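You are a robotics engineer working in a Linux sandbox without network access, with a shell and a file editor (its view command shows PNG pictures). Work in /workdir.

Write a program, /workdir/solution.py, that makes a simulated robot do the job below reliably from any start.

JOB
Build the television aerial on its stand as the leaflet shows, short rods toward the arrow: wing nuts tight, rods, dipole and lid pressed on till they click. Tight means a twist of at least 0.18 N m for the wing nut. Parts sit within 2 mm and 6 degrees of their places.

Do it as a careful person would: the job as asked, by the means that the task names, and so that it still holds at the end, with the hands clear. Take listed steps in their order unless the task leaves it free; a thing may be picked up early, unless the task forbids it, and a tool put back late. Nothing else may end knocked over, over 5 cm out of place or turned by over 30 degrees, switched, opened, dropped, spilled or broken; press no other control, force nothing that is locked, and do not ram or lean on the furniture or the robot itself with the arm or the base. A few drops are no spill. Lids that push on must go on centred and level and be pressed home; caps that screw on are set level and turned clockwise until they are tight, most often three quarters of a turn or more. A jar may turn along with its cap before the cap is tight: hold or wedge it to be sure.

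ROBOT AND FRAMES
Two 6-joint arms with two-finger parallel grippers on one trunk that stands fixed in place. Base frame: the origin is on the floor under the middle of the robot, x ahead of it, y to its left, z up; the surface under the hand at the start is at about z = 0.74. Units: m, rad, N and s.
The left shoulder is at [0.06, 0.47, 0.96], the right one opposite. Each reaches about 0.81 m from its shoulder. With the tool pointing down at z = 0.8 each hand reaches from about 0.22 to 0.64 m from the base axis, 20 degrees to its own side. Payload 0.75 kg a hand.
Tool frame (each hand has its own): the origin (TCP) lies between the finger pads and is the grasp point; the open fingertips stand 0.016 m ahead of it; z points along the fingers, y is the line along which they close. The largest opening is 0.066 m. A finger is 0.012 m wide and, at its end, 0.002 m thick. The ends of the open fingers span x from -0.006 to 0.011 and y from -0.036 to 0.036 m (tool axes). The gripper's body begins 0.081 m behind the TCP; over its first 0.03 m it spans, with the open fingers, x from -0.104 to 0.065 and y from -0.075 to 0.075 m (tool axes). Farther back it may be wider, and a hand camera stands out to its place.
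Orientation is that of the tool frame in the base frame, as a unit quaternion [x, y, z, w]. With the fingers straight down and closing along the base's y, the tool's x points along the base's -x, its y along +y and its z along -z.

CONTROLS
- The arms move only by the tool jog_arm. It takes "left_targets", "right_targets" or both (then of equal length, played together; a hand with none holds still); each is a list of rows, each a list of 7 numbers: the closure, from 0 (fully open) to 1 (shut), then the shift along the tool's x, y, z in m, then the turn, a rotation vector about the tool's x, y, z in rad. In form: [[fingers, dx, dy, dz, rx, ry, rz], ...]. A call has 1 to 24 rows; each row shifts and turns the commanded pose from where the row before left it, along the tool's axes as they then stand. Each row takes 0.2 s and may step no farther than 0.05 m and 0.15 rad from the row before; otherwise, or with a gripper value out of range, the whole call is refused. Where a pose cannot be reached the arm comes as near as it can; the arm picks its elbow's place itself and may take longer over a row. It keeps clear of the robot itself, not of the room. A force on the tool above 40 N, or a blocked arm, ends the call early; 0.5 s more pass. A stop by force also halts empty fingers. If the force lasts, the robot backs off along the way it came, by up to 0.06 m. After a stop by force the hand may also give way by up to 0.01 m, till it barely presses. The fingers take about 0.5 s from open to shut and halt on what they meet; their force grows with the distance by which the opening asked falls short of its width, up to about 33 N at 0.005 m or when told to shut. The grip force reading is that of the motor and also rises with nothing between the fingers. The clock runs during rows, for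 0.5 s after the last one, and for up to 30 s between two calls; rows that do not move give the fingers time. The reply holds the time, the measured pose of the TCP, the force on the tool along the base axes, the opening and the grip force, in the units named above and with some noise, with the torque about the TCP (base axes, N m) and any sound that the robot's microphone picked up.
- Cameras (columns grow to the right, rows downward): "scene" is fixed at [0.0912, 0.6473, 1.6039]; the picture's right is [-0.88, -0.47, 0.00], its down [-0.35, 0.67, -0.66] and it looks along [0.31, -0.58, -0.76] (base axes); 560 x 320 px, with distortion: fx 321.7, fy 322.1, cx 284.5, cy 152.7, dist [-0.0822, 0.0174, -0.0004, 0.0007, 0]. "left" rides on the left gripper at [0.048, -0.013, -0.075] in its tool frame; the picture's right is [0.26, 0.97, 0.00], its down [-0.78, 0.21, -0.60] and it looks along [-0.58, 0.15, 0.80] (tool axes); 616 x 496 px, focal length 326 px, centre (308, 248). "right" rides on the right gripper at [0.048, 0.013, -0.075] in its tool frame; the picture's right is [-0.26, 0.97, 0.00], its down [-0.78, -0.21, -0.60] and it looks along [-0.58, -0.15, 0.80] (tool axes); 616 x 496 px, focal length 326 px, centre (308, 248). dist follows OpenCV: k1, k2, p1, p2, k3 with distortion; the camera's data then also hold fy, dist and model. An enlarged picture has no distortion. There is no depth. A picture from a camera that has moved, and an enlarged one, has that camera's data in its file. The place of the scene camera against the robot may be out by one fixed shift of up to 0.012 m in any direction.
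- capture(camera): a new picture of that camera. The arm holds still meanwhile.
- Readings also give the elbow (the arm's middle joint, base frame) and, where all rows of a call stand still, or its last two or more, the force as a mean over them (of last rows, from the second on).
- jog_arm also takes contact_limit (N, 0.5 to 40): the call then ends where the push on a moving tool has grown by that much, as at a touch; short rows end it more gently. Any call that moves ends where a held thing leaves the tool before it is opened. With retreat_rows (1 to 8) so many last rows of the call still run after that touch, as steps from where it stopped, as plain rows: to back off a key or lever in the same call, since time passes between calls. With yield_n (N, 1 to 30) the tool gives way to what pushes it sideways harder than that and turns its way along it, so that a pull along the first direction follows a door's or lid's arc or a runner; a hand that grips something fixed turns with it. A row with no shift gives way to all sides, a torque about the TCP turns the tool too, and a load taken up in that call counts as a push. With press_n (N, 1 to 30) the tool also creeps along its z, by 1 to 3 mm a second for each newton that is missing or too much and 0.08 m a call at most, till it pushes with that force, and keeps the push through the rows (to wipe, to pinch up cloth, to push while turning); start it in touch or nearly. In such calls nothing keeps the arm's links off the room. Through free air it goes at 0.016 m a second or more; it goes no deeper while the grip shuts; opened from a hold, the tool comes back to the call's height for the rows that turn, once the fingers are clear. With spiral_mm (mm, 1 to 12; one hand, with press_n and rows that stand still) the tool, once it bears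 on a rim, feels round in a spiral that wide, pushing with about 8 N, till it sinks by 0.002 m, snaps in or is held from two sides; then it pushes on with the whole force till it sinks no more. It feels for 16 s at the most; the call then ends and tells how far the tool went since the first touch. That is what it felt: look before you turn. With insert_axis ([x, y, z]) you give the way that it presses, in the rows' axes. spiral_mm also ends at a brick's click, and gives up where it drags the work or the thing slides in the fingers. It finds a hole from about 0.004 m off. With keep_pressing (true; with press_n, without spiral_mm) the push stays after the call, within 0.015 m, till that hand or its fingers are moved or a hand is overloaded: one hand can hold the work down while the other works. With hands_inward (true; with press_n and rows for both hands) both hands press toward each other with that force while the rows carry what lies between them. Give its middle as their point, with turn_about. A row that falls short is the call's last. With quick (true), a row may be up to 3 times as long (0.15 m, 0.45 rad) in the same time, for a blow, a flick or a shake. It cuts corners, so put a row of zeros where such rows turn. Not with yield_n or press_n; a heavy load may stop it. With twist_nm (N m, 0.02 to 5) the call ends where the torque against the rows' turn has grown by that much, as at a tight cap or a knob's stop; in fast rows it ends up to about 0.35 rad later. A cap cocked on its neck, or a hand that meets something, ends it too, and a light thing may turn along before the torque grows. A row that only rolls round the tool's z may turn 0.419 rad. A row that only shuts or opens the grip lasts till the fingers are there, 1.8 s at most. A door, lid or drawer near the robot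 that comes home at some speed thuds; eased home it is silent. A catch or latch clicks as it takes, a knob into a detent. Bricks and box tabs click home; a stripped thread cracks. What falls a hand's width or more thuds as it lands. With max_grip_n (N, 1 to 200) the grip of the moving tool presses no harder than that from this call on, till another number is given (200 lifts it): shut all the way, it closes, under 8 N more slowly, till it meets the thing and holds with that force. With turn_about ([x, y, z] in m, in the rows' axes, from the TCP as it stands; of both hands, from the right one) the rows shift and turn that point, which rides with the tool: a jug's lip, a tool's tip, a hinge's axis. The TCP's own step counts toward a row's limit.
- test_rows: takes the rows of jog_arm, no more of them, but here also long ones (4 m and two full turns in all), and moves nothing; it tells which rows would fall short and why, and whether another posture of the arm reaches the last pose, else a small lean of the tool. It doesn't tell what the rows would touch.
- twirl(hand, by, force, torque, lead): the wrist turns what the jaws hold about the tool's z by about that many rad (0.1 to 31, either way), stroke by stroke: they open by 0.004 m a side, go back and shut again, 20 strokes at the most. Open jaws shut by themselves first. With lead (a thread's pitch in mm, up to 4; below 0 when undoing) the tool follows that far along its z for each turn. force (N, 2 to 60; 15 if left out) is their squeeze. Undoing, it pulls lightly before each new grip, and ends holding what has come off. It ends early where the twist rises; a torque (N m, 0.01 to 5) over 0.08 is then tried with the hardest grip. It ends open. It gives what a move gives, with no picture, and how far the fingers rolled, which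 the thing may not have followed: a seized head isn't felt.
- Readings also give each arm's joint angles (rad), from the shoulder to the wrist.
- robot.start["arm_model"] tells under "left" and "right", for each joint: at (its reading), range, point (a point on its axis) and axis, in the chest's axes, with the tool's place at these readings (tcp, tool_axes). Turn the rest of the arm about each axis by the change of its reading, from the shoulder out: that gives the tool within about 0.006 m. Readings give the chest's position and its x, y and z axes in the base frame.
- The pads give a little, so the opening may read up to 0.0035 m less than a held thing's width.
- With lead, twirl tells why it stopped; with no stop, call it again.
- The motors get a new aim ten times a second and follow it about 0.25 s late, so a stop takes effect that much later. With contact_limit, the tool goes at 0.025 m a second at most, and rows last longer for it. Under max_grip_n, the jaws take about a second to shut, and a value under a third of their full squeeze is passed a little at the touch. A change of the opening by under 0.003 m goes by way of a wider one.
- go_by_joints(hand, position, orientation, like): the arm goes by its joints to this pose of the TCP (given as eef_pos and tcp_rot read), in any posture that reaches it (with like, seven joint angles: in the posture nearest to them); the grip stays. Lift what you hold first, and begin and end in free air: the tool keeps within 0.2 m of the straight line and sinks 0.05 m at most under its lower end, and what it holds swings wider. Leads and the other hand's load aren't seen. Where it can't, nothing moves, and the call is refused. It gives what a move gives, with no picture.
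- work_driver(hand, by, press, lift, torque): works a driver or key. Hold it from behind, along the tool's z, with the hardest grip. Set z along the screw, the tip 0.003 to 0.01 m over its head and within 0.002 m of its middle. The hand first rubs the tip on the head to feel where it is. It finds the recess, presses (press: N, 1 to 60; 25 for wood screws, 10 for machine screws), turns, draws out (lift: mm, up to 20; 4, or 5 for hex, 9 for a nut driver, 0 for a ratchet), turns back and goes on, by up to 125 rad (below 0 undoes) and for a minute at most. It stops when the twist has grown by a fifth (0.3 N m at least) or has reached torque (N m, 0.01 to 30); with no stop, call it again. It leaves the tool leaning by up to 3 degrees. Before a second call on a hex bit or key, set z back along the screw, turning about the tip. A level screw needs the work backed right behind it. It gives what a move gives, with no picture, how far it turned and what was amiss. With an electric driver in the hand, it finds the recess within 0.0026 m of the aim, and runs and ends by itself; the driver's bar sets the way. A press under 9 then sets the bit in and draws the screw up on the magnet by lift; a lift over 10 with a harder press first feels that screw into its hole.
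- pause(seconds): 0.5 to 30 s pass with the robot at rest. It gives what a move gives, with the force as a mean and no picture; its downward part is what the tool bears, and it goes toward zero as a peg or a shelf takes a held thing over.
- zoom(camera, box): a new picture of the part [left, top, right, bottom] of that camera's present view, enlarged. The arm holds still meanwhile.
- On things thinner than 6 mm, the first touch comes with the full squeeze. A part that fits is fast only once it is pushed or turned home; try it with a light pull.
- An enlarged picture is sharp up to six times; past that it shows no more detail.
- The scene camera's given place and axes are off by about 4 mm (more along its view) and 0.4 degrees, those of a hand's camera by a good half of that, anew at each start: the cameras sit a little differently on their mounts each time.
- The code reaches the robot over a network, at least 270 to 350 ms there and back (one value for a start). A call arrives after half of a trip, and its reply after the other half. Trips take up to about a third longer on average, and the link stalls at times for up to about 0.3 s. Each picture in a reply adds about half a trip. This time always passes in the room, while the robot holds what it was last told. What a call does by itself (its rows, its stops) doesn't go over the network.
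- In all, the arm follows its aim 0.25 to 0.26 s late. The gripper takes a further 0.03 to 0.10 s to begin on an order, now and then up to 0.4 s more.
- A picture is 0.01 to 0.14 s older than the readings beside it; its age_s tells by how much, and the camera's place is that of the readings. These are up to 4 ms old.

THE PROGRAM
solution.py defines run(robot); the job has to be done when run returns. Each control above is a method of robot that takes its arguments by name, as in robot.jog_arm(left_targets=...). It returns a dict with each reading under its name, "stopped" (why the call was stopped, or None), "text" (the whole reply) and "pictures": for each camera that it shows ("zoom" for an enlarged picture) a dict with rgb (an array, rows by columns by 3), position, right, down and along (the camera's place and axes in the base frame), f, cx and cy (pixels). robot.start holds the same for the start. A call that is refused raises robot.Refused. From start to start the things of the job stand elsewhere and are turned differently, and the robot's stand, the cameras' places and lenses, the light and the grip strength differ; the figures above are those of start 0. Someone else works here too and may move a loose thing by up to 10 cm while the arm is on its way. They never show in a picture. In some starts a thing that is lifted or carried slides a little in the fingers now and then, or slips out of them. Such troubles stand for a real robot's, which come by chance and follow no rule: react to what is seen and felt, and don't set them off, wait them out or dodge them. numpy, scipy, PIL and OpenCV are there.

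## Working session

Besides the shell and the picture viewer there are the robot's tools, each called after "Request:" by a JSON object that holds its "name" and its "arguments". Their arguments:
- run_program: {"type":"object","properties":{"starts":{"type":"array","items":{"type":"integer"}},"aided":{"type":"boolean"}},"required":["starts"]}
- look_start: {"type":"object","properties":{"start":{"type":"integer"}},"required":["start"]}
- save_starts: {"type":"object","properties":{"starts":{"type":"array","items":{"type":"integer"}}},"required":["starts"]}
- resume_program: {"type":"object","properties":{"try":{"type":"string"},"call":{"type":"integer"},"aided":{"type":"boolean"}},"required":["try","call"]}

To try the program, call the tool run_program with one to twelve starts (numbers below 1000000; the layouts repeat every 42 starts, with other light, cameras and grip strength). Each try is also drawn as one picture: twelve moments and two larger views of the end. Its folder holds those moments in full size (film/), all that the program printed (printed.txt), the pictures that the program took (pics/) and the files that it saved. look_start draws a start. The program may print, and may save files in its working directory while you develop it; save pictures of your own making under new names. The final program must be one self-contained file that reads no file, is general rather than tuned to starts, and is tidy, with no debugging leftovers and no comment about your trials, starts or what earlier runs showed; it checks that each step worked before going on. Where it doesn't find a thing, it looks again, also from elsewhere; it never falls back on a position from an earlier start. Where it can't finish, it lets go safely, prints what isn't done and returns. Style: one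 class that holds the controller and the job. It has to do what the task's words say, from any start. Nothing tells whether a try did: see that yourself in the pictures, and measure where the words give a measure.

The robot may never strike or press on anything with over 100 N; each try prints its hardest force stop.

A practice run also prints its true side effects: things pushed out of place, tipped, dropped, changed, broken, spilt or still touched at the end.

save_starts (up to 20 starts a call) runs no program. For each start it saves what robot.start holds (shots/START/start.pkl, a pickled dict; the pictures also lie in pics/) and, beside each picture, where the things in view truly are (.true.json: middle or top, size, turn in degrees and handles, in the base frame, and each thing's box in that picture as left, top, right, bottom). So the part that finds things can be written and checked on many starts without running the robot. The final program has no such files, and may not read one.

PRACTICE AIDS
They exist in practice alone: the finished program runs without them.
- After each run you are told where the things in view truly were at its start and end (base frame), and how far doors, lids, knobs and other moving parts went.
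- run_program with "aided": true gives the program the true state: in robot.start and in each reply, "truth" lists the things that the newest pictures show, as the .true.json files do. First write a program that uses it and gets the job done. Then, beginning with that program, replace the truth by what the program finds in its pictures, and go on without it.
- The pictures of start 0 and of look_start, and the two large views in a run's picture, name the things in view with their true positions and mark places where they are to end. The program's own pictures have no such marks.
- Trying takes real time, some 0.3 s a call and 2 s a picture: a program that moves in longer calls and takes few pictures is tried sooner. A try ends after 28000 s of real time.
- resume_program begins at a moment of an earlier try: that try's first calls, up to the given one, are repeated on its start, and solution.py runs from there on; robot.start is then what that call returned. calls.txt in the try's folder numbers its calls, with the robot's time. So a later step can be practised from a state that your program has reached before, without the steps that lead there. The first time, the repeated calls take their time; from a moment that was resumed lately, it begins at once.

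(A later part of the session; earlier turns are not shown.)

```bash
cd /workdir && wc -l src/*.py && cat src/t12.py && cat src/mk.sh && grep -n "def " src/f_core.py src/g_plan.py src/h_move.py src/h_seek.py src/i_job.py | sed 's/(self.*//' | awk -F: '{printf "%s:%s %s; ", $1,$2,$3}' | sed 's/src\///g; s/ *def / /g'
```

```text
   217 src/a_base.py
   104 src/b_prim.py
    88 src/c_parts.py
   215 src/d_vision.py
   316 src/e_plan.py
   171 src/e_spot.py
   363 src/f_core.py
   126 src/g_plan.py
   112 src/h_move.py
   216 src/h_seek.py
   543 src/i_job.py
  2548 src/lib.py
    16 src/sheet.py
    53 src/t1.py
    11 src/t10.py
    14 src/t11.py
    17 src/t12.py
    29 src/t13.py
    26 src/t14.py
    27 src/t15.py
    12 src/t2.py
    27 src/t3.py
    12 src/t4.py
    13 src/t5.py
    46 src/t6.py
    46 src/t7.py
    31 src/t8.py
    17 src/t9.py
    69 src/tcommon.py
    77 src/z_dev.py
  5562 total
def run(robot):
    b = begin(robot); Spy.limit = LIMIT
    try:
        if not b.layout():
            b.attempt(b.prepare); log('LAYOUT', b.lacking(), *[f'\n    {n} {brief(T)}' for n, (k, T) in b.layout().items()]); b.checkpoint('survey')
        while len(b.mounted) < min(len(b.steps), UPTO):
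            step = b.steps[len(b.mounted)]
            if not b.complete():
                log('GAVE UP', step.kind); print('GAVE UP', step.kind); b.placed = None
                if step.kind == 'boom': break
                for hand in HANDS: any(b.attempt(b.retire, hand) for _ in range(2))
                b.steps = b.steps[:len(b.mounted)] + [s for s in b.steps[len(b.mounted) + 1:] if s.on != step.kind]
        for hand in HANDS: b.attempt(b.retire, hand)
        print('mounted', len(b.mounted), 't', b.reply['time_s'])
    except BaseException:
        log(traceback.format_exc()); print(traceback.format_exc()[-100:], len(b.mounted))
LIMIT, UPTO, PATIENCE = 3100, 99, 5
#!/bin/bash
cd /workdir/src; cat a_base.py b_prim.py c_parts.py d_vision.py $(ls e_*.py 2>/dev/null) f_core.py $(ls g_*.py h_*.py i_*.py 2>/dev/null) z_dev.py > lib.py; cat lib.py $1 > ../solution.py
f_core.py:17 __init__; f_core.py:40 add; f_core.py:51 joint_errors; f_core.py:55 chain; f_core.py:71 pose; f_core.py:77 relative; f_core.py:82 doubt; f_core.py:86 update; f_core.py:98 absorb; f_core.py:104 tie; f_core.py:110 loosen; f_core.py:114 swivel; f_core.py:120 attach; f_core.py:127 note_joints; f_core.py:135 joints_for; f_core.py:144 width; f_core.py:147 find_fingers; f_core.py:156 picture; f_core.py:164 view_of; f_core.py:171 blockers; f_core.py:176 match; f_core.py:193 carrier; f_core.py:196 locate; f_core.py:209 locate_work; f_core.py:215 jog; f_core.py:239 note_reply; f_core.py:248 check_progress; f_core.py:261 listen; f_core.py:269 step; f_core.py:272 unlatched; f_core.py:276 aims_along; f_core.py:288 line; f_core.py:295 through; f_core.py:308 follow; f_core.py:312 glide; f_core.py:316 set_fingers; f_core.py:319 ease; f_core.py:326 tip; f_core.py:329 settle; f_core.py:342 bearing; f_core.py:346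 push; f_core.py:351 note_lead; f_core.py:355 relax; g_plan.py:3 layout; g_plan.py:7 loose; g_plan.py:11 obstacles; g_plan.py:17 foresee; g_plan.py:28 seatings; g_plan.py:34 free_spots; g_plan.py:40 on_mat; g_plan.py:46 staging; g_plan.py:51 stage_for; g_plan.py:82 staged_way; g_plan.py:95 best_way; g_plan.py:109 clearing; h_move.py:3 tool_at; h_move.py:8 load; h_move.py:11 surroundings; h_move.py:17 clearance; h_move.py:30 span; h_move.py:34 above; h_move.py:43 routes; h_move.py:59 travel; h_move.py:94 park; h_move.py:99 lookout; h_seek.py:3 keep; h_seek.py:10 enter; h_seek.py:15 forget; h_seek.py:20 ground; h_seek.py:35 shown; h_seek.py:41 distrust; h_seek.py:46 weigh; h_seek.py:64 spots; h_seek.py:81 missing; h_seek.py:85 accept; h_seek.py:100 explain; h_seek.py:119 recognise; h_seek.py:140 lacking; h_seek.py:143 look_down; h_seek.py:156 survey; h_seek.py:161 examine; h_seek.py:172 seek; h_seek.py:190 find_stand; h_seek.py:200 find_mat; i_job.py:3 look; i_job.py:9 neighbours; i_job.py:14 widest; i_job.py:18 holds; i_job.py:21 take; i_job.py:53 grasp; i_job.py:75 squeeze; i_job.py:83 sits_well; i_job.py:90 let_go; i_job.py:99 check_hold; i_job.py:103 find_load; i_job.py:111 sight; i_job.py:119 foresight; i_job.py:133 vantages; i_job.py:147 hover; i_job.py:169 set_down; i_job.py:198 stroke; i_job.py:207 twist; i_job.py:211 find_nut; i_job.py:222 spin; i_job.py:242 screw; i_job.py:280 fixture; i_job.py:285 lower; i_job.py:304 press; i_job.py:312 entered; i_job.py:318 insert; i_job.py:347 rise; i_job.py:361 mount; i_job.py:385 fast; i_job.py:389 seated; i_job.py:408 press_home; i_job.py:427 secure; i_job.py:445 refasten; i_job.py:457 fetch; i_job.py:474 advance; i_job.py:492 withdraw; i_job.py:502 attempt; i_job.py:513 complete; i_job.py:522 prepare; i_job.py:530 retire;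 i_job.py:536 build; 
```

```bash
cd /workdir && cat src/i_job.py
```

```text
    # ---- taking and setting down
    def look(self, view, names, **slacks):
        """Fits the named parts in a view. Returns those that were found."""
        if set(names) & {'stand', *self.mounted}:
            self.locate_work(view)
        return [name for name in names if self.locate(view, name, slacks.get(name))]

    def neighbours(self, point, reach, without=()):
        """The parts within reach of a point, the nearest first."""
        gaps = {name: distance(SHAPES[kind], move(inv(T), point[None]), reach) for name, (kind, T) in self.layout().items() if name not in without}
        return sorted((name for name in gaps if gaps[name] < reach), key=gaps.get)

    def widest(self, T, least, points):
        """The widest opening of the fingers that leaves them room at T."""
        return next((width for width in (OPENING, 0.05, 0.036) if width > least and hand_room(T, width, points) > 0.006), least)

    def holds(self, hand):
        return self.width(hand) > 0.004

    def take(self, name, way):
        """Picks a part up, unless it turns out to lie otherwise than was thought."""
        hand, planned, kind = way.hand, self.pose(name), self.nodes[name].kind
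        self.park(OTHER[hand])
        goal = lambda back=0.0: backed(self.pose(name) @ way.G, back)
        self.travel(hand, self.joints_for(hand, goal(0.048)), self.widest(goal(0.048), way.opening, self.obstacles(self.layout())))
        self.loosen(name, spread(1, 1, 0.5, 1, 1, 2))
        others = self.neighbours(planned[:3, 3], 0.07, [name])[:3]
        if name not in self.look(self.picture(hand), [name] + others, **{name: spread(8, 8, 4, 8, 8, 8)}):
            self.refuted.append((kind, planned[:3, 3]))
            return self.forget(name)
        self.ground(name)
        change = offset(planned, self.pose(name))
        log('take', name, hand, 'change', mm(change), 'opening', round(way.opening, 3), 'lean', round(lean(goal()) / DEG), way.groping)  # dev
        if (norm(change[3:]) > 15 * DEG or self.joints_for(hand, goal(), -0.02) is None
                or fingertips_low(goal(), way.opening) < max(lowest(SHAPES[kind], self.pose(name)), TABLE) - 0.0015
                or hand_room(goal(), way.opening, self.obstacles(self.layout(), name)) < -0.0005):
            return
        self.glide(hand, goal(0.018), closure=1 - way.opening / OPENING)
        self.loosen(name, spread(0.5, 0.5, 0.2, 0.5, 0.5, 1))
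        if not self.look(self.picture(hand), [name], **{name: spread(4, 4, 2, 4, 4, 4)}):
            self.forget(name)
            raise RuntimeError(f'the {name} is not to be seen from close by')
        self.glide(hand, goal(0.008))
        self.settle(hand, goal(0.008), 0.0015)
        self.glide(hand, goal())
        log('   grasp error', mm(offset(goal(), self.pose(hand))))  # dev
        if way.groping:
            self.press(hand, 5, lambda: False, 3)
            self.relax(hand)
        self.grasp(hand, name, way)

    def grasp(self, hand, name, way):
        """Shuts the fingers on a part, slowly if they meet it at a slant, lifts it a little and looks how it is held."""
        if way.skew != (0, 0) and not (self.nodes[name].kind == 'nut' and way.grip.fits):
            for width in np.arange(way.opening - 0.008, way.grip.width, -0.005):
                self.set_fingers(hand, width)
        self.set_fingers(hand, 0)
        state(self, hand, 'gripped')  # dev
        self.grip[hand], gripped = way.grip, self.pose(hand)
        self.attach(name, hand)
        self.squeeze(name, way.grip)
        if -0.005 < self.width(hand) - way.grip.width < 0.0025:
            self.glide(hand, lifted(gripped, 0.008))
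            self.check_hold(hand)
            if self.find_load(self.picture(hand), spread(4, 4, 4, 6, 6, 6)):
                self.mountable = self.mountable and self.sits_well(hand)
                return
            self.glide(hand, gripped)
        self.let_go(hand, way.opening)
        self.forget(name)
        way.grip.cost += 1
        raise RuntimeError(f'the fingers have missed the {name}')

    def squeeze(self, name, grip):
        """Takes in that the jaws have turned and centred the part. They do not turn a nut about its round hub."""
        node, hub = self.nodes[name], self.nodes[name].kind == 'nut' and grip.width == HUB
        line = unit(np.array([0, 1, 0]) - node.T[:3, 2] * node.T[1, 2]) if hub else node.T[:3, :3] @ grip.G[:3, 1]
        node.T = turned(node.T, np.cross(line, [0, 1, 0]), PAD)
        node.T[1, 3] -= move(node.T @ grip.G, PAD)[1]
        self.loosen(name, spread(0.8, 0.8, 0.8, 3, 3, 12 if hub else 3))

    def sits_well(self, hand):
        """Whether the held part lies between the fingers about as its grip has it."""
        grip, G = self.grip[hand], inv(self.nodes[self.load(hand)].T)
        deeper = fingertips_low(grip.G, grip.width) - fingertips_low(G, grip.width)
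        log('   in hand', round(math.acos(min(G[2, :3] @ grip.G[2, :3], 1)) / DEG), 'deeper', round(deeper * 1e3, 1))  # dev
        return G[2, :3] @ grip.G[2, :3] > math.cos(20 * DEG) and -0.006 < deeper < grip.spare

    def let_go(self, hand, width, parent=None):
        """Opens the fingers that far and draws them back."""
        name = self.load(hand)
        self.relax(hand)
        self.attach(name, parent)
        self.loosen(name, spread(1, 1, 1.5, 2, 2, 2))
        self.set_fingers(hand, min(width, OPENING))
        self.glide(hand, backed(self.pose(hand), 0.04))

    def check_hold(self, hand):
        if not self.holds(hand):
            raise RuntimeError(f'the {self.load(hand)} has slipped out')

    def find_load(self, view, slack):
        """Fits the held part in a view, though it may have slid or turned between the pads. True if it was found."""
        for angle, reach in ((2, slack), (20, spread(10, 10, 10, 12, 12, 12))):
            self.swivel(view.hand, angle * DEG)
            if self.locate(view, self.load(view.hand), reach):
                return True
        return False

    def sight(self, hand, others, slack):
        """Takes a picture of the held part and of the parts it goes on. Returns the view if it shows the first of those."""
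        view = self.picture(hand)
        if self.load(hand) and not self.find_load(view, slack):
            self.mountable = False
            raise RuntimeError(f'the {self.load(hand)} is not to be seen in the fingers')
        return view if others[0] in self.look(view, others) else None

    def foresight(self, view, T, others):
        """How far the place below the fingers would be left in doubt by a view like this one with the tool at T."""
        hand, layout, below = view.hand, self.layout(), shift(*move(T, PAD)[:2], self.pose(others[0])[2, 3])
        eye, H = inv(T @ self.nodes[hand + ' camera'].T), np.diag(1 / spread(3, 3, 3, 1, 1, 1) ** 2)
        places = {name: eye @ (T @ self.nodes[name].T if name == self.load(hand) else U) for name, (_, U) in layout.items()}
        for name in others:
            shape, C = SHAPES[layout[name][0]], places[name]
            bodies = view.fingers + [(SHAPES[layout[other][0]], U) for other, U in places.items() if other != name]
            s = samples(view, shape, C, overlapping(view, shape, C, bodies), 110)
            if len(s.p) >= 10:
                J = image_edges(view, C, s)[2] @ adjoint(inv(below) @ layout[name][1])
                H += J.T @ (J * (0.2 * s.w)[:, None])
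        return math.sqrt(np.diag(np.linalg.inv(H))[:2].max())

    def vantages(self, hand, T, others):
        """Poses of the tool near T from which to look past the held part at those below, the best first."""
        if self.load(hand) == 'boom':
            return [T @ shift(y=y) for y in (0.03, -0.03, 0) if self.joints_for(hand, T @ shift(y=y), 0.02) is not None]
        view, points, options = self.view_of(hand, self.robot.start['pictures'][hand]), self.surroundings(hand), []
        for x, y, z in itertools.product((0, 0.03, -0.03), (0, 0.03, -0.03), (0, 0.025)):
            U = shift(*rz(heading(T @ frame(DOWN))) @ [x, y, z]) @ T
            q = self.joints_for(hand, U, 0.02)
            column = [q] + [self.joints_for(hand, lifted(U, height)) for height in (0.03, 0.06)]
            if q is not None and (not (x or y or z) or all(self.clearance(hand, c, points) > 0.008 for c in column if c is not None)):
                options.append((self.foresight(view, U, others) + 0.006 * norm([x, y, z]), U))
        log('   vantages', [(round(c * 1e3, 2), (1e3 * (U - T)[:3, 3]).round().tolist()) for c, U in sorted(options, key=lambda o: o[0])[:4]], 'plain', round(options[0][0] * 1e3, 2))  # dev
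        return [U for _, U in sorted(options, key=lambda option: option[0])[:3]]

    def hover(self, hand, goal, heights, others):
        """Brings a held part over its goal, looking on the way down, and from the side if it hides what lies below."""
        name, heights, seen = self.load(hand), [h for h in heights if self.joints_for(hand, goal(h), 0.02) is not None], False
        if not heights:
            raise RuntimeError(f'the place for the {name} is out of reach')
        for T in self.vantages(hand, goal(heights[0]), others):
            self.travel(hand, self.joints_for(hand, T))
            self.check_hold(hand)
            seen = self.sight(hand, others, spread(6, 6, 6, 8, 8, 8)) or seen
            log('   doubt', mm(self.doubt(name, others[0])))  # dev
            if seen and name != 'boom' and self.doubt(name, others[0])[:2].max() < 0.0008:
                break
        if not seen:
            self.shifted = True
            raise RuntimeError(f'the {others[0]} is not where it was')
        if norm((goal(heights[0]) - self.pose(hand))[:3, 3]) > 0.012:
            self.travel(hand, self.joints_for(hand, goal(heights[0])))
        for height in heights[1:]:
            self.glide(hand, goal(height))
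            self.check_hold(hand)
            self.sight(hand, others, spread(3, 3, 3, 5, 5, 5))

    def set_down(self, hand):
        """Sets the held part down on its stage, or on the best free place. Unless it surely stands there, it has to be found anew."""
        name, stage, width, step = self.load(hand), self.stage, self.grip[hand].width, self.step()
        kind, now = self.nodes[name].kind, self.obstacles(self.layout(), name)
        stands = stage is not None and tilt(inv(stage.T) @ stage.lands) < 0.05 and tilt(stage.lands) < 0.1
        self.stage, self.mountable = None, False
        if stage is None:
            seatings = self.seatings(step, self.pose(step.on), now) if step.kind == kind else []
            stage = self.staging(kind, hand, inv(self.nodes[name].T), width, now, now, seatings)
        if stage is None:
            raise RuntimeError(f'there is no free place for the {name}')
        goal = lambda height: lifted(stage.T, height) @ inv(self.nodes[name].T)
        self.travel(hand, self.joints_for(hand, goal(0.015)))
        self.check_hold(hand)
        seen = self.find_load(self.picture(hand), spread(6, 6, 6, 8, 8, 8))
        log('SET DOWN', name, seen, stands, brief(stage.T), 'lean', round(lean(goal(0)) / DEG))  # dev
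        if self.joints_for(hand, goal(0), -0.02) is None or lowest(BODY, goal(0)) < MAT + 0.002 or hand_room(goal(0), width, now) < -0.002:
            raise RuntimeError(f'the {name} has turned in the fingers')
        gap = max(MAT - 0.001 - fingertips_low(goal(0), width), 0 if seen else 0.008)
        self.glide(hand, goal(gap + 0.004))
        self.glide(hand, goal(gap - 0.002), 0.003)
        self.let_go(hand, width + 0.008)
        self.transfers += 1
        if stands and not gap:
            self.nodes[name].T = frame(rz(heading(self.pose(name))), (*self.pose(name)[:2, 3], stage.lands[2, 3]))
        else:
            self.forget(name)

    # ---- screwing
    def stroke(self, hand, middle, end, width, **options):
        """Sets the fingers and then rolls them about their middle to that angle. Returns why that was stopped, if it was.

        Only open fingers are brought back on their line: what holds others off it would fling them the other way."""
        start = offset(middle, self.pose(hand))[5]
        path = self.through(hand, [rolled(middle, a) for a in np.linspace(start, end, int(abs(end - start) / 0.4) + 2)], np.inf)
        aims = [self.aim[hand]] + self.aims_along(hand, path[1:], None if self.width(hand) > CLEAR - 0.005 else path[0])
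        return self.jog(hand, aims, 1 - width / OPENING, quick=True, **options)

    def twist(self, hand):
        """The torque with which the wrist turns clockwise."""
        return -float(self.pose(hand)[:3, 2] @ self.reply[hand + '_ft_torque'])

    def find_nut(self, view, name, step):
        """Looks for a nut on its stud. Returns how far it is above its seat, or None."""
        seat, fits, doubt = lifted(step.seats[0], -step.thread), [], spread(0.8, 0.8, 2.5, 1, 1, 12)
        for height, yaw in itertools.product((0.001, 0.0045), np.arange(6) * np.pi / 6):
            T = seat @ frame(rz(yaw), (0, 0, height))
            self.add(name, step.on, T, doubt)
            fits.append((self.match(view, name, tries=0), T))
        found, T = max(fits, key=lambda item: item[0].score if item[0] else 0)
        self.add(name, step.on, T, doubt)
        return offset(seat, self.nodes[name].T)[2] if found and self.locate(view, name, tries=0) else None

    def spin(self, hand, name, middle):
        """Turns a nut by its wings, half a turn a stroke. True if it has become tight."""
        angle = lambda: offset(middle, self.pose(hand))[5]
        astray = lambda: norm(offset(rolled(middle, angle()), self.pose(hand))[:2])
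        self.stroke(hand, middle, wrap(heading(inv(middle) @ self.pose(name) @ frame(DOWN)), np.pi), CLEAR)
        for k in range(22):
            if angle() > STROKE / 2 - 0.3:
                self.stroke(hand, middle, angle() - STROKE, CLEAR)
                state(self, hand, f'   back off {mm(offset(rolled(middle, angle()), self.pose(hand)))}')  # dev
            stopped = self.stroke(hand, middle, STROKE / 2, DRIVE, twist_nm=0.25)
            state(self, hand, f'stroke {k} twist {self.twist(hand):.2f} off {mm(offset(rolled(middle, angle()), self.pose(hand)))}')  # dev
            while stopped and 'torque' in stopped and angle() < STROKE / 2 + 0.1 and astray() < 0.006:
                self.stroke(hand, middle, angle() + 0.11, CLENCH)
                state(self, hand, f'tighten twist {self.twist(hand):.2f} at {angle():.2f} off {mm(offset(rolled(middle, angle()), self.pose(hand)))}')  # dev
                if self.twist(hand) > 0.4:
                    return True
            if astray() > 0.007:
                break
        return False

    def screw(self, name, step):
        """Screws a nut that sits on its stud down till it is tight. False if it has come off."""
        seat, tight, misses = lambda: (self.pose(step.on) @ lifted(step.seats[0], -step.thread))[:3, 3], False, 0
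        others = self.fixture(step, seat())
        way = min(filter(None, (turning_way(hand, seat(), self.obstacles(self.layout(), name)) for hand in HANDS)), key=lambda way: way.cost)
< truncated lines 247-276 >
...elf.pose(hand), 0.03))
        raise RuntimeError(f'the {name} does not get tight')

    # ---- mounting
    def fixture(self, step, point):
        """The parts by which the place of a step is told."""
        near = [name for name in self.neighbours(point, 0.05) if name in self.mounted or name == 'stand']
        return [step.on] + [name for name in near if name != step.on][:3]

    def lower(self, hand, goal, height, step):
        """Lowers a held part bit by bit until it bears on something, clicks or is as low as it may go.

        Near a touch the shoulder does it: whether that sticks or slips, the part stays on its line. Once the part
        is guided by what it goes on, it is not steered any more."""
        stalls, free = 0, True
        while stalls < 3 and height() > step.floor:
            before = height()
            free = free and not stalls and before > step.first - 0.001
            target = lambda z: goal(z) if free else lifted(self.pose(hand), z - before)
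            if 0.005 < before < step.first - 0.006:
                self.glide(hand, target(max(before - 0.009, 0.002)))
            else:
                self.ease(hand, target(min(before - 0.003, max(step.first - 0.002, before - 0.005))), [1, 3, 4, 5])
            state(self, hand, f'lower {mm(offset(goal(0) @ self.nodes[self.load(hand)].T, self.pose(self.load(hand))))}')  # dev
            stalls = stalls + 1 if before - height() < 0.001 else 0
            if self.bearing(hand) > 7 or self.clicked:
                return

    def press(self, hand, limit, done, count=9):
        """Presses down harder and harder, up to a limit, until it is done."""
        for _ in range(count):
            if done() or self.bearing(hand) > limit:
                return
            self.push(hand, 4)
            state(self, hand, 'push')  # dev

    def entered(self, step, height, drop):
        """Whether a part is in its place, by its height over the seat and by how much lower it has got than when it was blocked."""
        if self.clicked or step.kind in STRADDLING:
            return self.clicked
        return (step.first < 0.007 and drop > 0.0023) or (not step.thread and height < min(0.6 * step.first, 0.0055))

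    def insert(self, hand, step, seat, others):
        """Brings a part that hovers over its seat down on it. Where it is blocked, it tries the places round about.

        A nut drops so little that it is first set beside the hole, to feel how high the stud is."""
        name, tip = self.load(hand), self.tip(hand)
        place = lambda: offset(self.pose(step.on) @ seat, self.pose(name))
        height = lambda: place()[2]
        beside = [0.005 * (inv(self.pose(step.on) @ seat) @ self.pose(hand))[:2, 1]] if step.thread else []
        pecks, middle, self.clicked = [], np.zeros(2), False
        for aside in beside + list(PECKS_ALONG if step.kind in STRADDLING else PECKS):
            goal = lambda z: self.pose(step.on) @ seat @ shift(*(middle + aside), z) @ inv(self.nodes[name].T)
            self.settle(hand, goal(step.first + 0.005), 0.001 if beside and not pecks else 0.0005)
            self.lower(hand, goal, height, step)
            if step.kind in STRADDLING and height() < step.first - 0.003:
                self.press(hand, step.force, lambda: self.clicked or height() < step.floor)
            pecks.append(Rec(level=move(forward(hand, self.q[hand]), tip)[2], at=place()[:2]))
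            drop = max(peck.level for peck in pecks) - pecks[-1].level
            log('PECK', name, (middle + aside) * 1e3, mm(place()), self.clicked, round(drop * 1e3, 1)); show_truth(self, hand, step.kind, above=0.8)  # dev
            if self.entered(step, height(), drop):
                return
            deepest = min(pecks[len(beside):] or pecks, key=lambda peck: peck.level)
            if step.first < 0.007 and pecks[-1].level - deepest.level > 0.0023:
                middle = deepest.at
            if step.kind not in ('balun', 'lid', *STRADDLING) and drop < 0.0005 and abs(height() - step.first) < 0.005:
                D = self.relative(name, step.on)[0]
                self.tie(name, step.on, lifted(D, step.first - height()), spread(1e3, 1e3, 0.5 if step.thread else 1.5, 1e3, 1e3, 1e3))
            self.rise(hand, step, seat, others)
        raise RuntimeError(f'the {name} does not go on')

    def rise(self, hand, step, seat, others):
        """Lifts a part that was blocked off its place, and looks at both again."""
        name = self.load(hand)
        self.relax(hand)
        self.glide(hand, lifted(self.pose(hand), step.first + 0.008 - min(offset(self.pose(step.on) @ seat, self.pose(name))[2], step.first)))
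        self.check_hold(hand)
        self.glide(hand, self.pose(step.on) @ seat @ shift(z=step.first + 0.006) @ inv(self.nodes[name].T))
        self.loosen('stand', SLIDING / 2)
        self.loosen(name, spread(0.3, 0.3, 0.3, 1, 1, 0.5))
        self.swivel(hand, 4 * DEG)
        self.sight(hand, others, spread(3, 3, 3, 5, 5, 5))
        if not self.sits_well(hand):
            raise RuntimeError(f'the {name} has shifted in the fingers')

    def mount(self, hand, step):
        """Puts the held part on its seat and lets go of it."""
        name, width = self.load(hand), self.grip[hand].width
        others, points = self.fixture(step, (self.pose(step.on) @ step.seats[0])[:3, 3]), self.obstacles(self.layout(), name)
        cost, seat = seat_option(hand, inv(self.nodes[name].T), width, step, self.pose(step.on), points)
        log('mount', name, hand, 'cost', round(cost, 1), others)  # dev
        if cost == np.inf:
            cost, seat = seat_option(hand, self.grip[hand].G, width, step, self.pose(step.on), points)
        goal = lambda height: lifted(self.pose(step.on) @ seat, height) @ inv(self.nodes[name].T)
        self.loosen('stand', SLIDING)
        self.hover(hand, goal, step.first + np.array([0.025, 0.007]), others)
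        log('   doubt', mm(self.doubt(name, step.on)), 'lean', round(lean(self.pose(hand)) / DEG), 'room', hand_room(goal(0), width, self.obstacles(self.layout(), name)), 'in hand', mm(offset(inv(self.grip[hand].G), self.nodes[name].T)))  # dev
        self.checkpoint('hover ' + name)  # dev
        self.mountable = False
        if (not self.sits_well(hand) or self.joints_for(hand, goal(0), -0.02) is None
                or hand_room(goal(0), width, self.obstacles(self.layout(), name)) < -0.004):
            raise RuntimeError(f'the {name} sits badly in the fingers')
        self.insert(hand, step, seat, others)
        self.placed, self.nodes[name].seat = Rec(name=name, hand=hand), seat
        rooms = {gap: hand_room(self.pose(hand), width + gap, self.obstacles(self.layout(), name)) for gap in (0.018, 0.013, 0.008)}
        self.let_go(hand, width + next(gap for gap in rooms if rooms[gap] > min(rooms[0.008] - 0.0005, 0.003)), step.on)
        self.set_fingers(hand, self.widest(self.pose(hand), self.width(hand), self.obstacles(self.layout())))
        self.checkpoint('set ' + name)  # dev

    def fast(self):
        """Whether the part that was last put on has clicked, and none has popped off."""
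        return self.clicked and self.unlatched(1) <= 0

    def seated(self, name, step, hand):
        """Looks whether a part sits on its seat: with the hand that is over it, if there is one, and if need be from other sides."""
        seat, views = self.nodes[name].seat, [self.picture(hand)] if hand else []
        place = (self.pose(step.on) @ seat)[:3, 3]
        for k in range(3):
            if len(views) <= k:
                self.look_down(views, place, 0.18)
            self.add(name, step.on, seat, spread(1, 1, 2, 2, 2, 2))
            self.loosen('stand', 2 * SLIDING)
            found = any(name in self.look(view, self.fixture(step, place) + [name], **{name: spread(4, 4, 6, 6, 6, 6)}) for view in views[k:])
            off = offset(seat, self.nodes[name].T)
            log('PLACED', name, found, mm(off), self.clicked, self.unlatched(1)); show_truth(self, hand, step.kind, above=0.8)  # dev
            if step.clicks and self.fast():
                return True
            if found:
                return norm(off[:2]) < (0.0022 if step.clicks else 0.003) and off[2] < 0.005 + 0.002 * step.clicks and norm(off[3:]) < 6 * DEG
        self.forget(name)
        return False

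    def press_home(self, name, step):
        """Presses on a part that sits on its seat until it clicks."""
        way = pressing_way(step.kind, self.pose(name), self.obstacles(self.layout(), name))
        log('PRESS HOME', name, way and (way.hand, round(way.cost, 1)))  # dev
        if way:
            hand, goal = way.hand, lambda back=0.0: backed(self.pose(name) @ way.G, back)
            self.park(OTHER[hand])
            self.travel(hand, self.joints_for(hand, goal(0.035)), self.widest(goal(0.035), way.opening, self.obstacles(self.layout())))
            self.look(self.picture(hand), self.fixture(step, self.pose(name)[:3, 3]) + [name])
            self.set_fingers(hand, way.opening)
            self.glide(hand, goal(0.008))
            self.settle(hand, goal(0.008), 0.001)
            self.glide(hand, goal())
            self.set_fingers(hand, 0)
            self.press(hand, step.force, self.fast, 12)
            self.relax(hand)
            self.set_fingers(hand, way.opening)
            self.glide(hand, backed(self.pose(hand), 0.04))

    def secure(self, step):
        """Finishes the step whose part was let go on its seat, or notes that the part has come off."""
        name = self.placed.name
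        done = self.screw(name, step) if step.thread else self.seated(name, step, self.placed.hand)
        if done and step.clicks and not self.fast():
            self.placed.hand = None
            self.press_home(name, step)
            done = self.clicked
        self.placed = None
        if not done:
            self.attach(name, None)
            raise RuntimeError(f'the {name} has not stayed on its seat')
        if not step.thread:
            self.tie(name, step.on, self.nodes[name].seat, spread(0.4, 0.4, 0.4, 0.7, 0.7, 0.7))
        self.mounted.append(name)
        self.latched += min(self.unlatched(), 0)
        self.checkpoint('done ' + name)  # dev

    def refasten(self):
        """After a pop, takes up again the step of the next part that may have made it."""
        self.suspects = [name for name in self.suspects if name in self.mounted and self.steps[self.mounted.index(name)].clicks]
        log('REFASTEN', self.suspects, self.unlatched())  # dev
        if self.suspects:
            index = self.mounted.index(self.suspects.pop(0))
            self.placed, self.clicked = Rec(name=self.mounted.pop(index), hand=None), True
            self.steps.insert(len(self.mounted), self.steps.pop(index))
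        else:
            self.latched += self.unlatched()

    # ---- the job
    def fetch(self, step):
        """Takes up a part for a step, or one that has to be moved first."""
        name, way = self.best_way(step)
        if way is None:
            self.forget(name)
            raise RuntimeError(f'there is no way to take the {name}')
        log('WAY', name, way.hand, round(way.cost, 1), 'staged' if way.stage else 'direct', way.skew)  # dev
        for other in self.layout() if way.stage is None else ():
            aside = other not in self.mounted + ['stand', name] and self.cleared.count(other) < 3 and self.clearing(other, name)
            if aside:
                name, way = other, aside
                self.cleared.append(other)
                log('CLEARING', name, way.hand, way.skew)  # dev
                break
        self.stage, self.mountable = way.stage, way.stage is None
        self.take(name, way)

    def advance(self):
        """Takes the next action toward the step whose turn it is."""
        step, hand = self.step(), next(filter(self.load, HANDS), None)
        if hand and not self.holds(hand):
            self.forget(self.load(hand))
        elif self.shifted:
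            self.find_stand()
        elif hand and self.mountable:
            self.mount(hand, step)
        elif hand:
            self.set_down(hand)
        elif self.placed:
            self.secure(step)
        elif self.lost_at is not None or not self.loose(step.kind):
            self.seek(step.kind)
        else:
            self.fetch(step)

    def withdraw(self):
        """Takes each hand straight up from whatever it may touch."""
        for hand in HANDS:
            if self.clearance(hand, self.q[hand], self.surroundings(hand)) < 0.01:
                self.relax(hand)
                for goal in (lifted(self.pose(hand), 0.025), backed(self.pose(hand), 0.025)):
                    if self.joints_for(hand, goal) is not None:
                        self.glide(hand, goal)
                        break

    def attempt(self, action, *arguments):
        """Does an action; after a setback the hands draw back. True if it went well."""
        try:
            action(*arguments)
            return True
        except Exception as setback:
            log('SETBACK', repr(setback), '' if type(setback) is RuntimeError else traceback.format_exc())  # dev
            if action != self.withdraw:
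                self.attempt(self.withdraw)
            return False

    def complete(self):
        """Keeps at the next step until it is done and no click is missing, or it has gone wrong too often."""
        count, setbacks, self.transfers = len(self.mounted), 0, 0
        for _ in range(90):
            if setbacks > PATIENCE or (len(self.mounted) > count and self.unlatched() <= 0):
                break
            setbacks += not self.attempt(self.refasten if len(self.mounted) > count else self.advance)
        return len(self.mounted) > count

    def prepare(self):
        """Finds the parts. Of the two nuts on the clamp, the one that is nearer to the robot's middle comes first."""
        self.seek()
        if not self.loose('stand'):
            raise RuntimeError('the stand is not to be found')
        boom = self.pose('stand') @ self.steps[0].seats[0]
        self.steps[2:4] = sorted(self.steps[2:4], key=lambda step: abs((boom @ step.seats[0])[1, 3]))

    def retire(self, hand):
        """Sets down what the hand still holds and takes it clear of the work."""
        if self.load(hand) and self.holds(hand):
            self.set_down(hand)
        self.park(hand)

    def build(self):
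        """Does the steps in their order, and tells what is left undone."""
        if any(self.attempt(self.prepare) for _ in range(3)):
            all(self.complete() for _ in LEAFLET)
        for hand in HANDS:
            any(self.attempt(self.retire, hand) for _ in range(3))
        left = [step.kind for step in self.steps[len(self.mounted):]]
        print('not done: ' + ', '.join(left) if left else 'the aerial is built')
```

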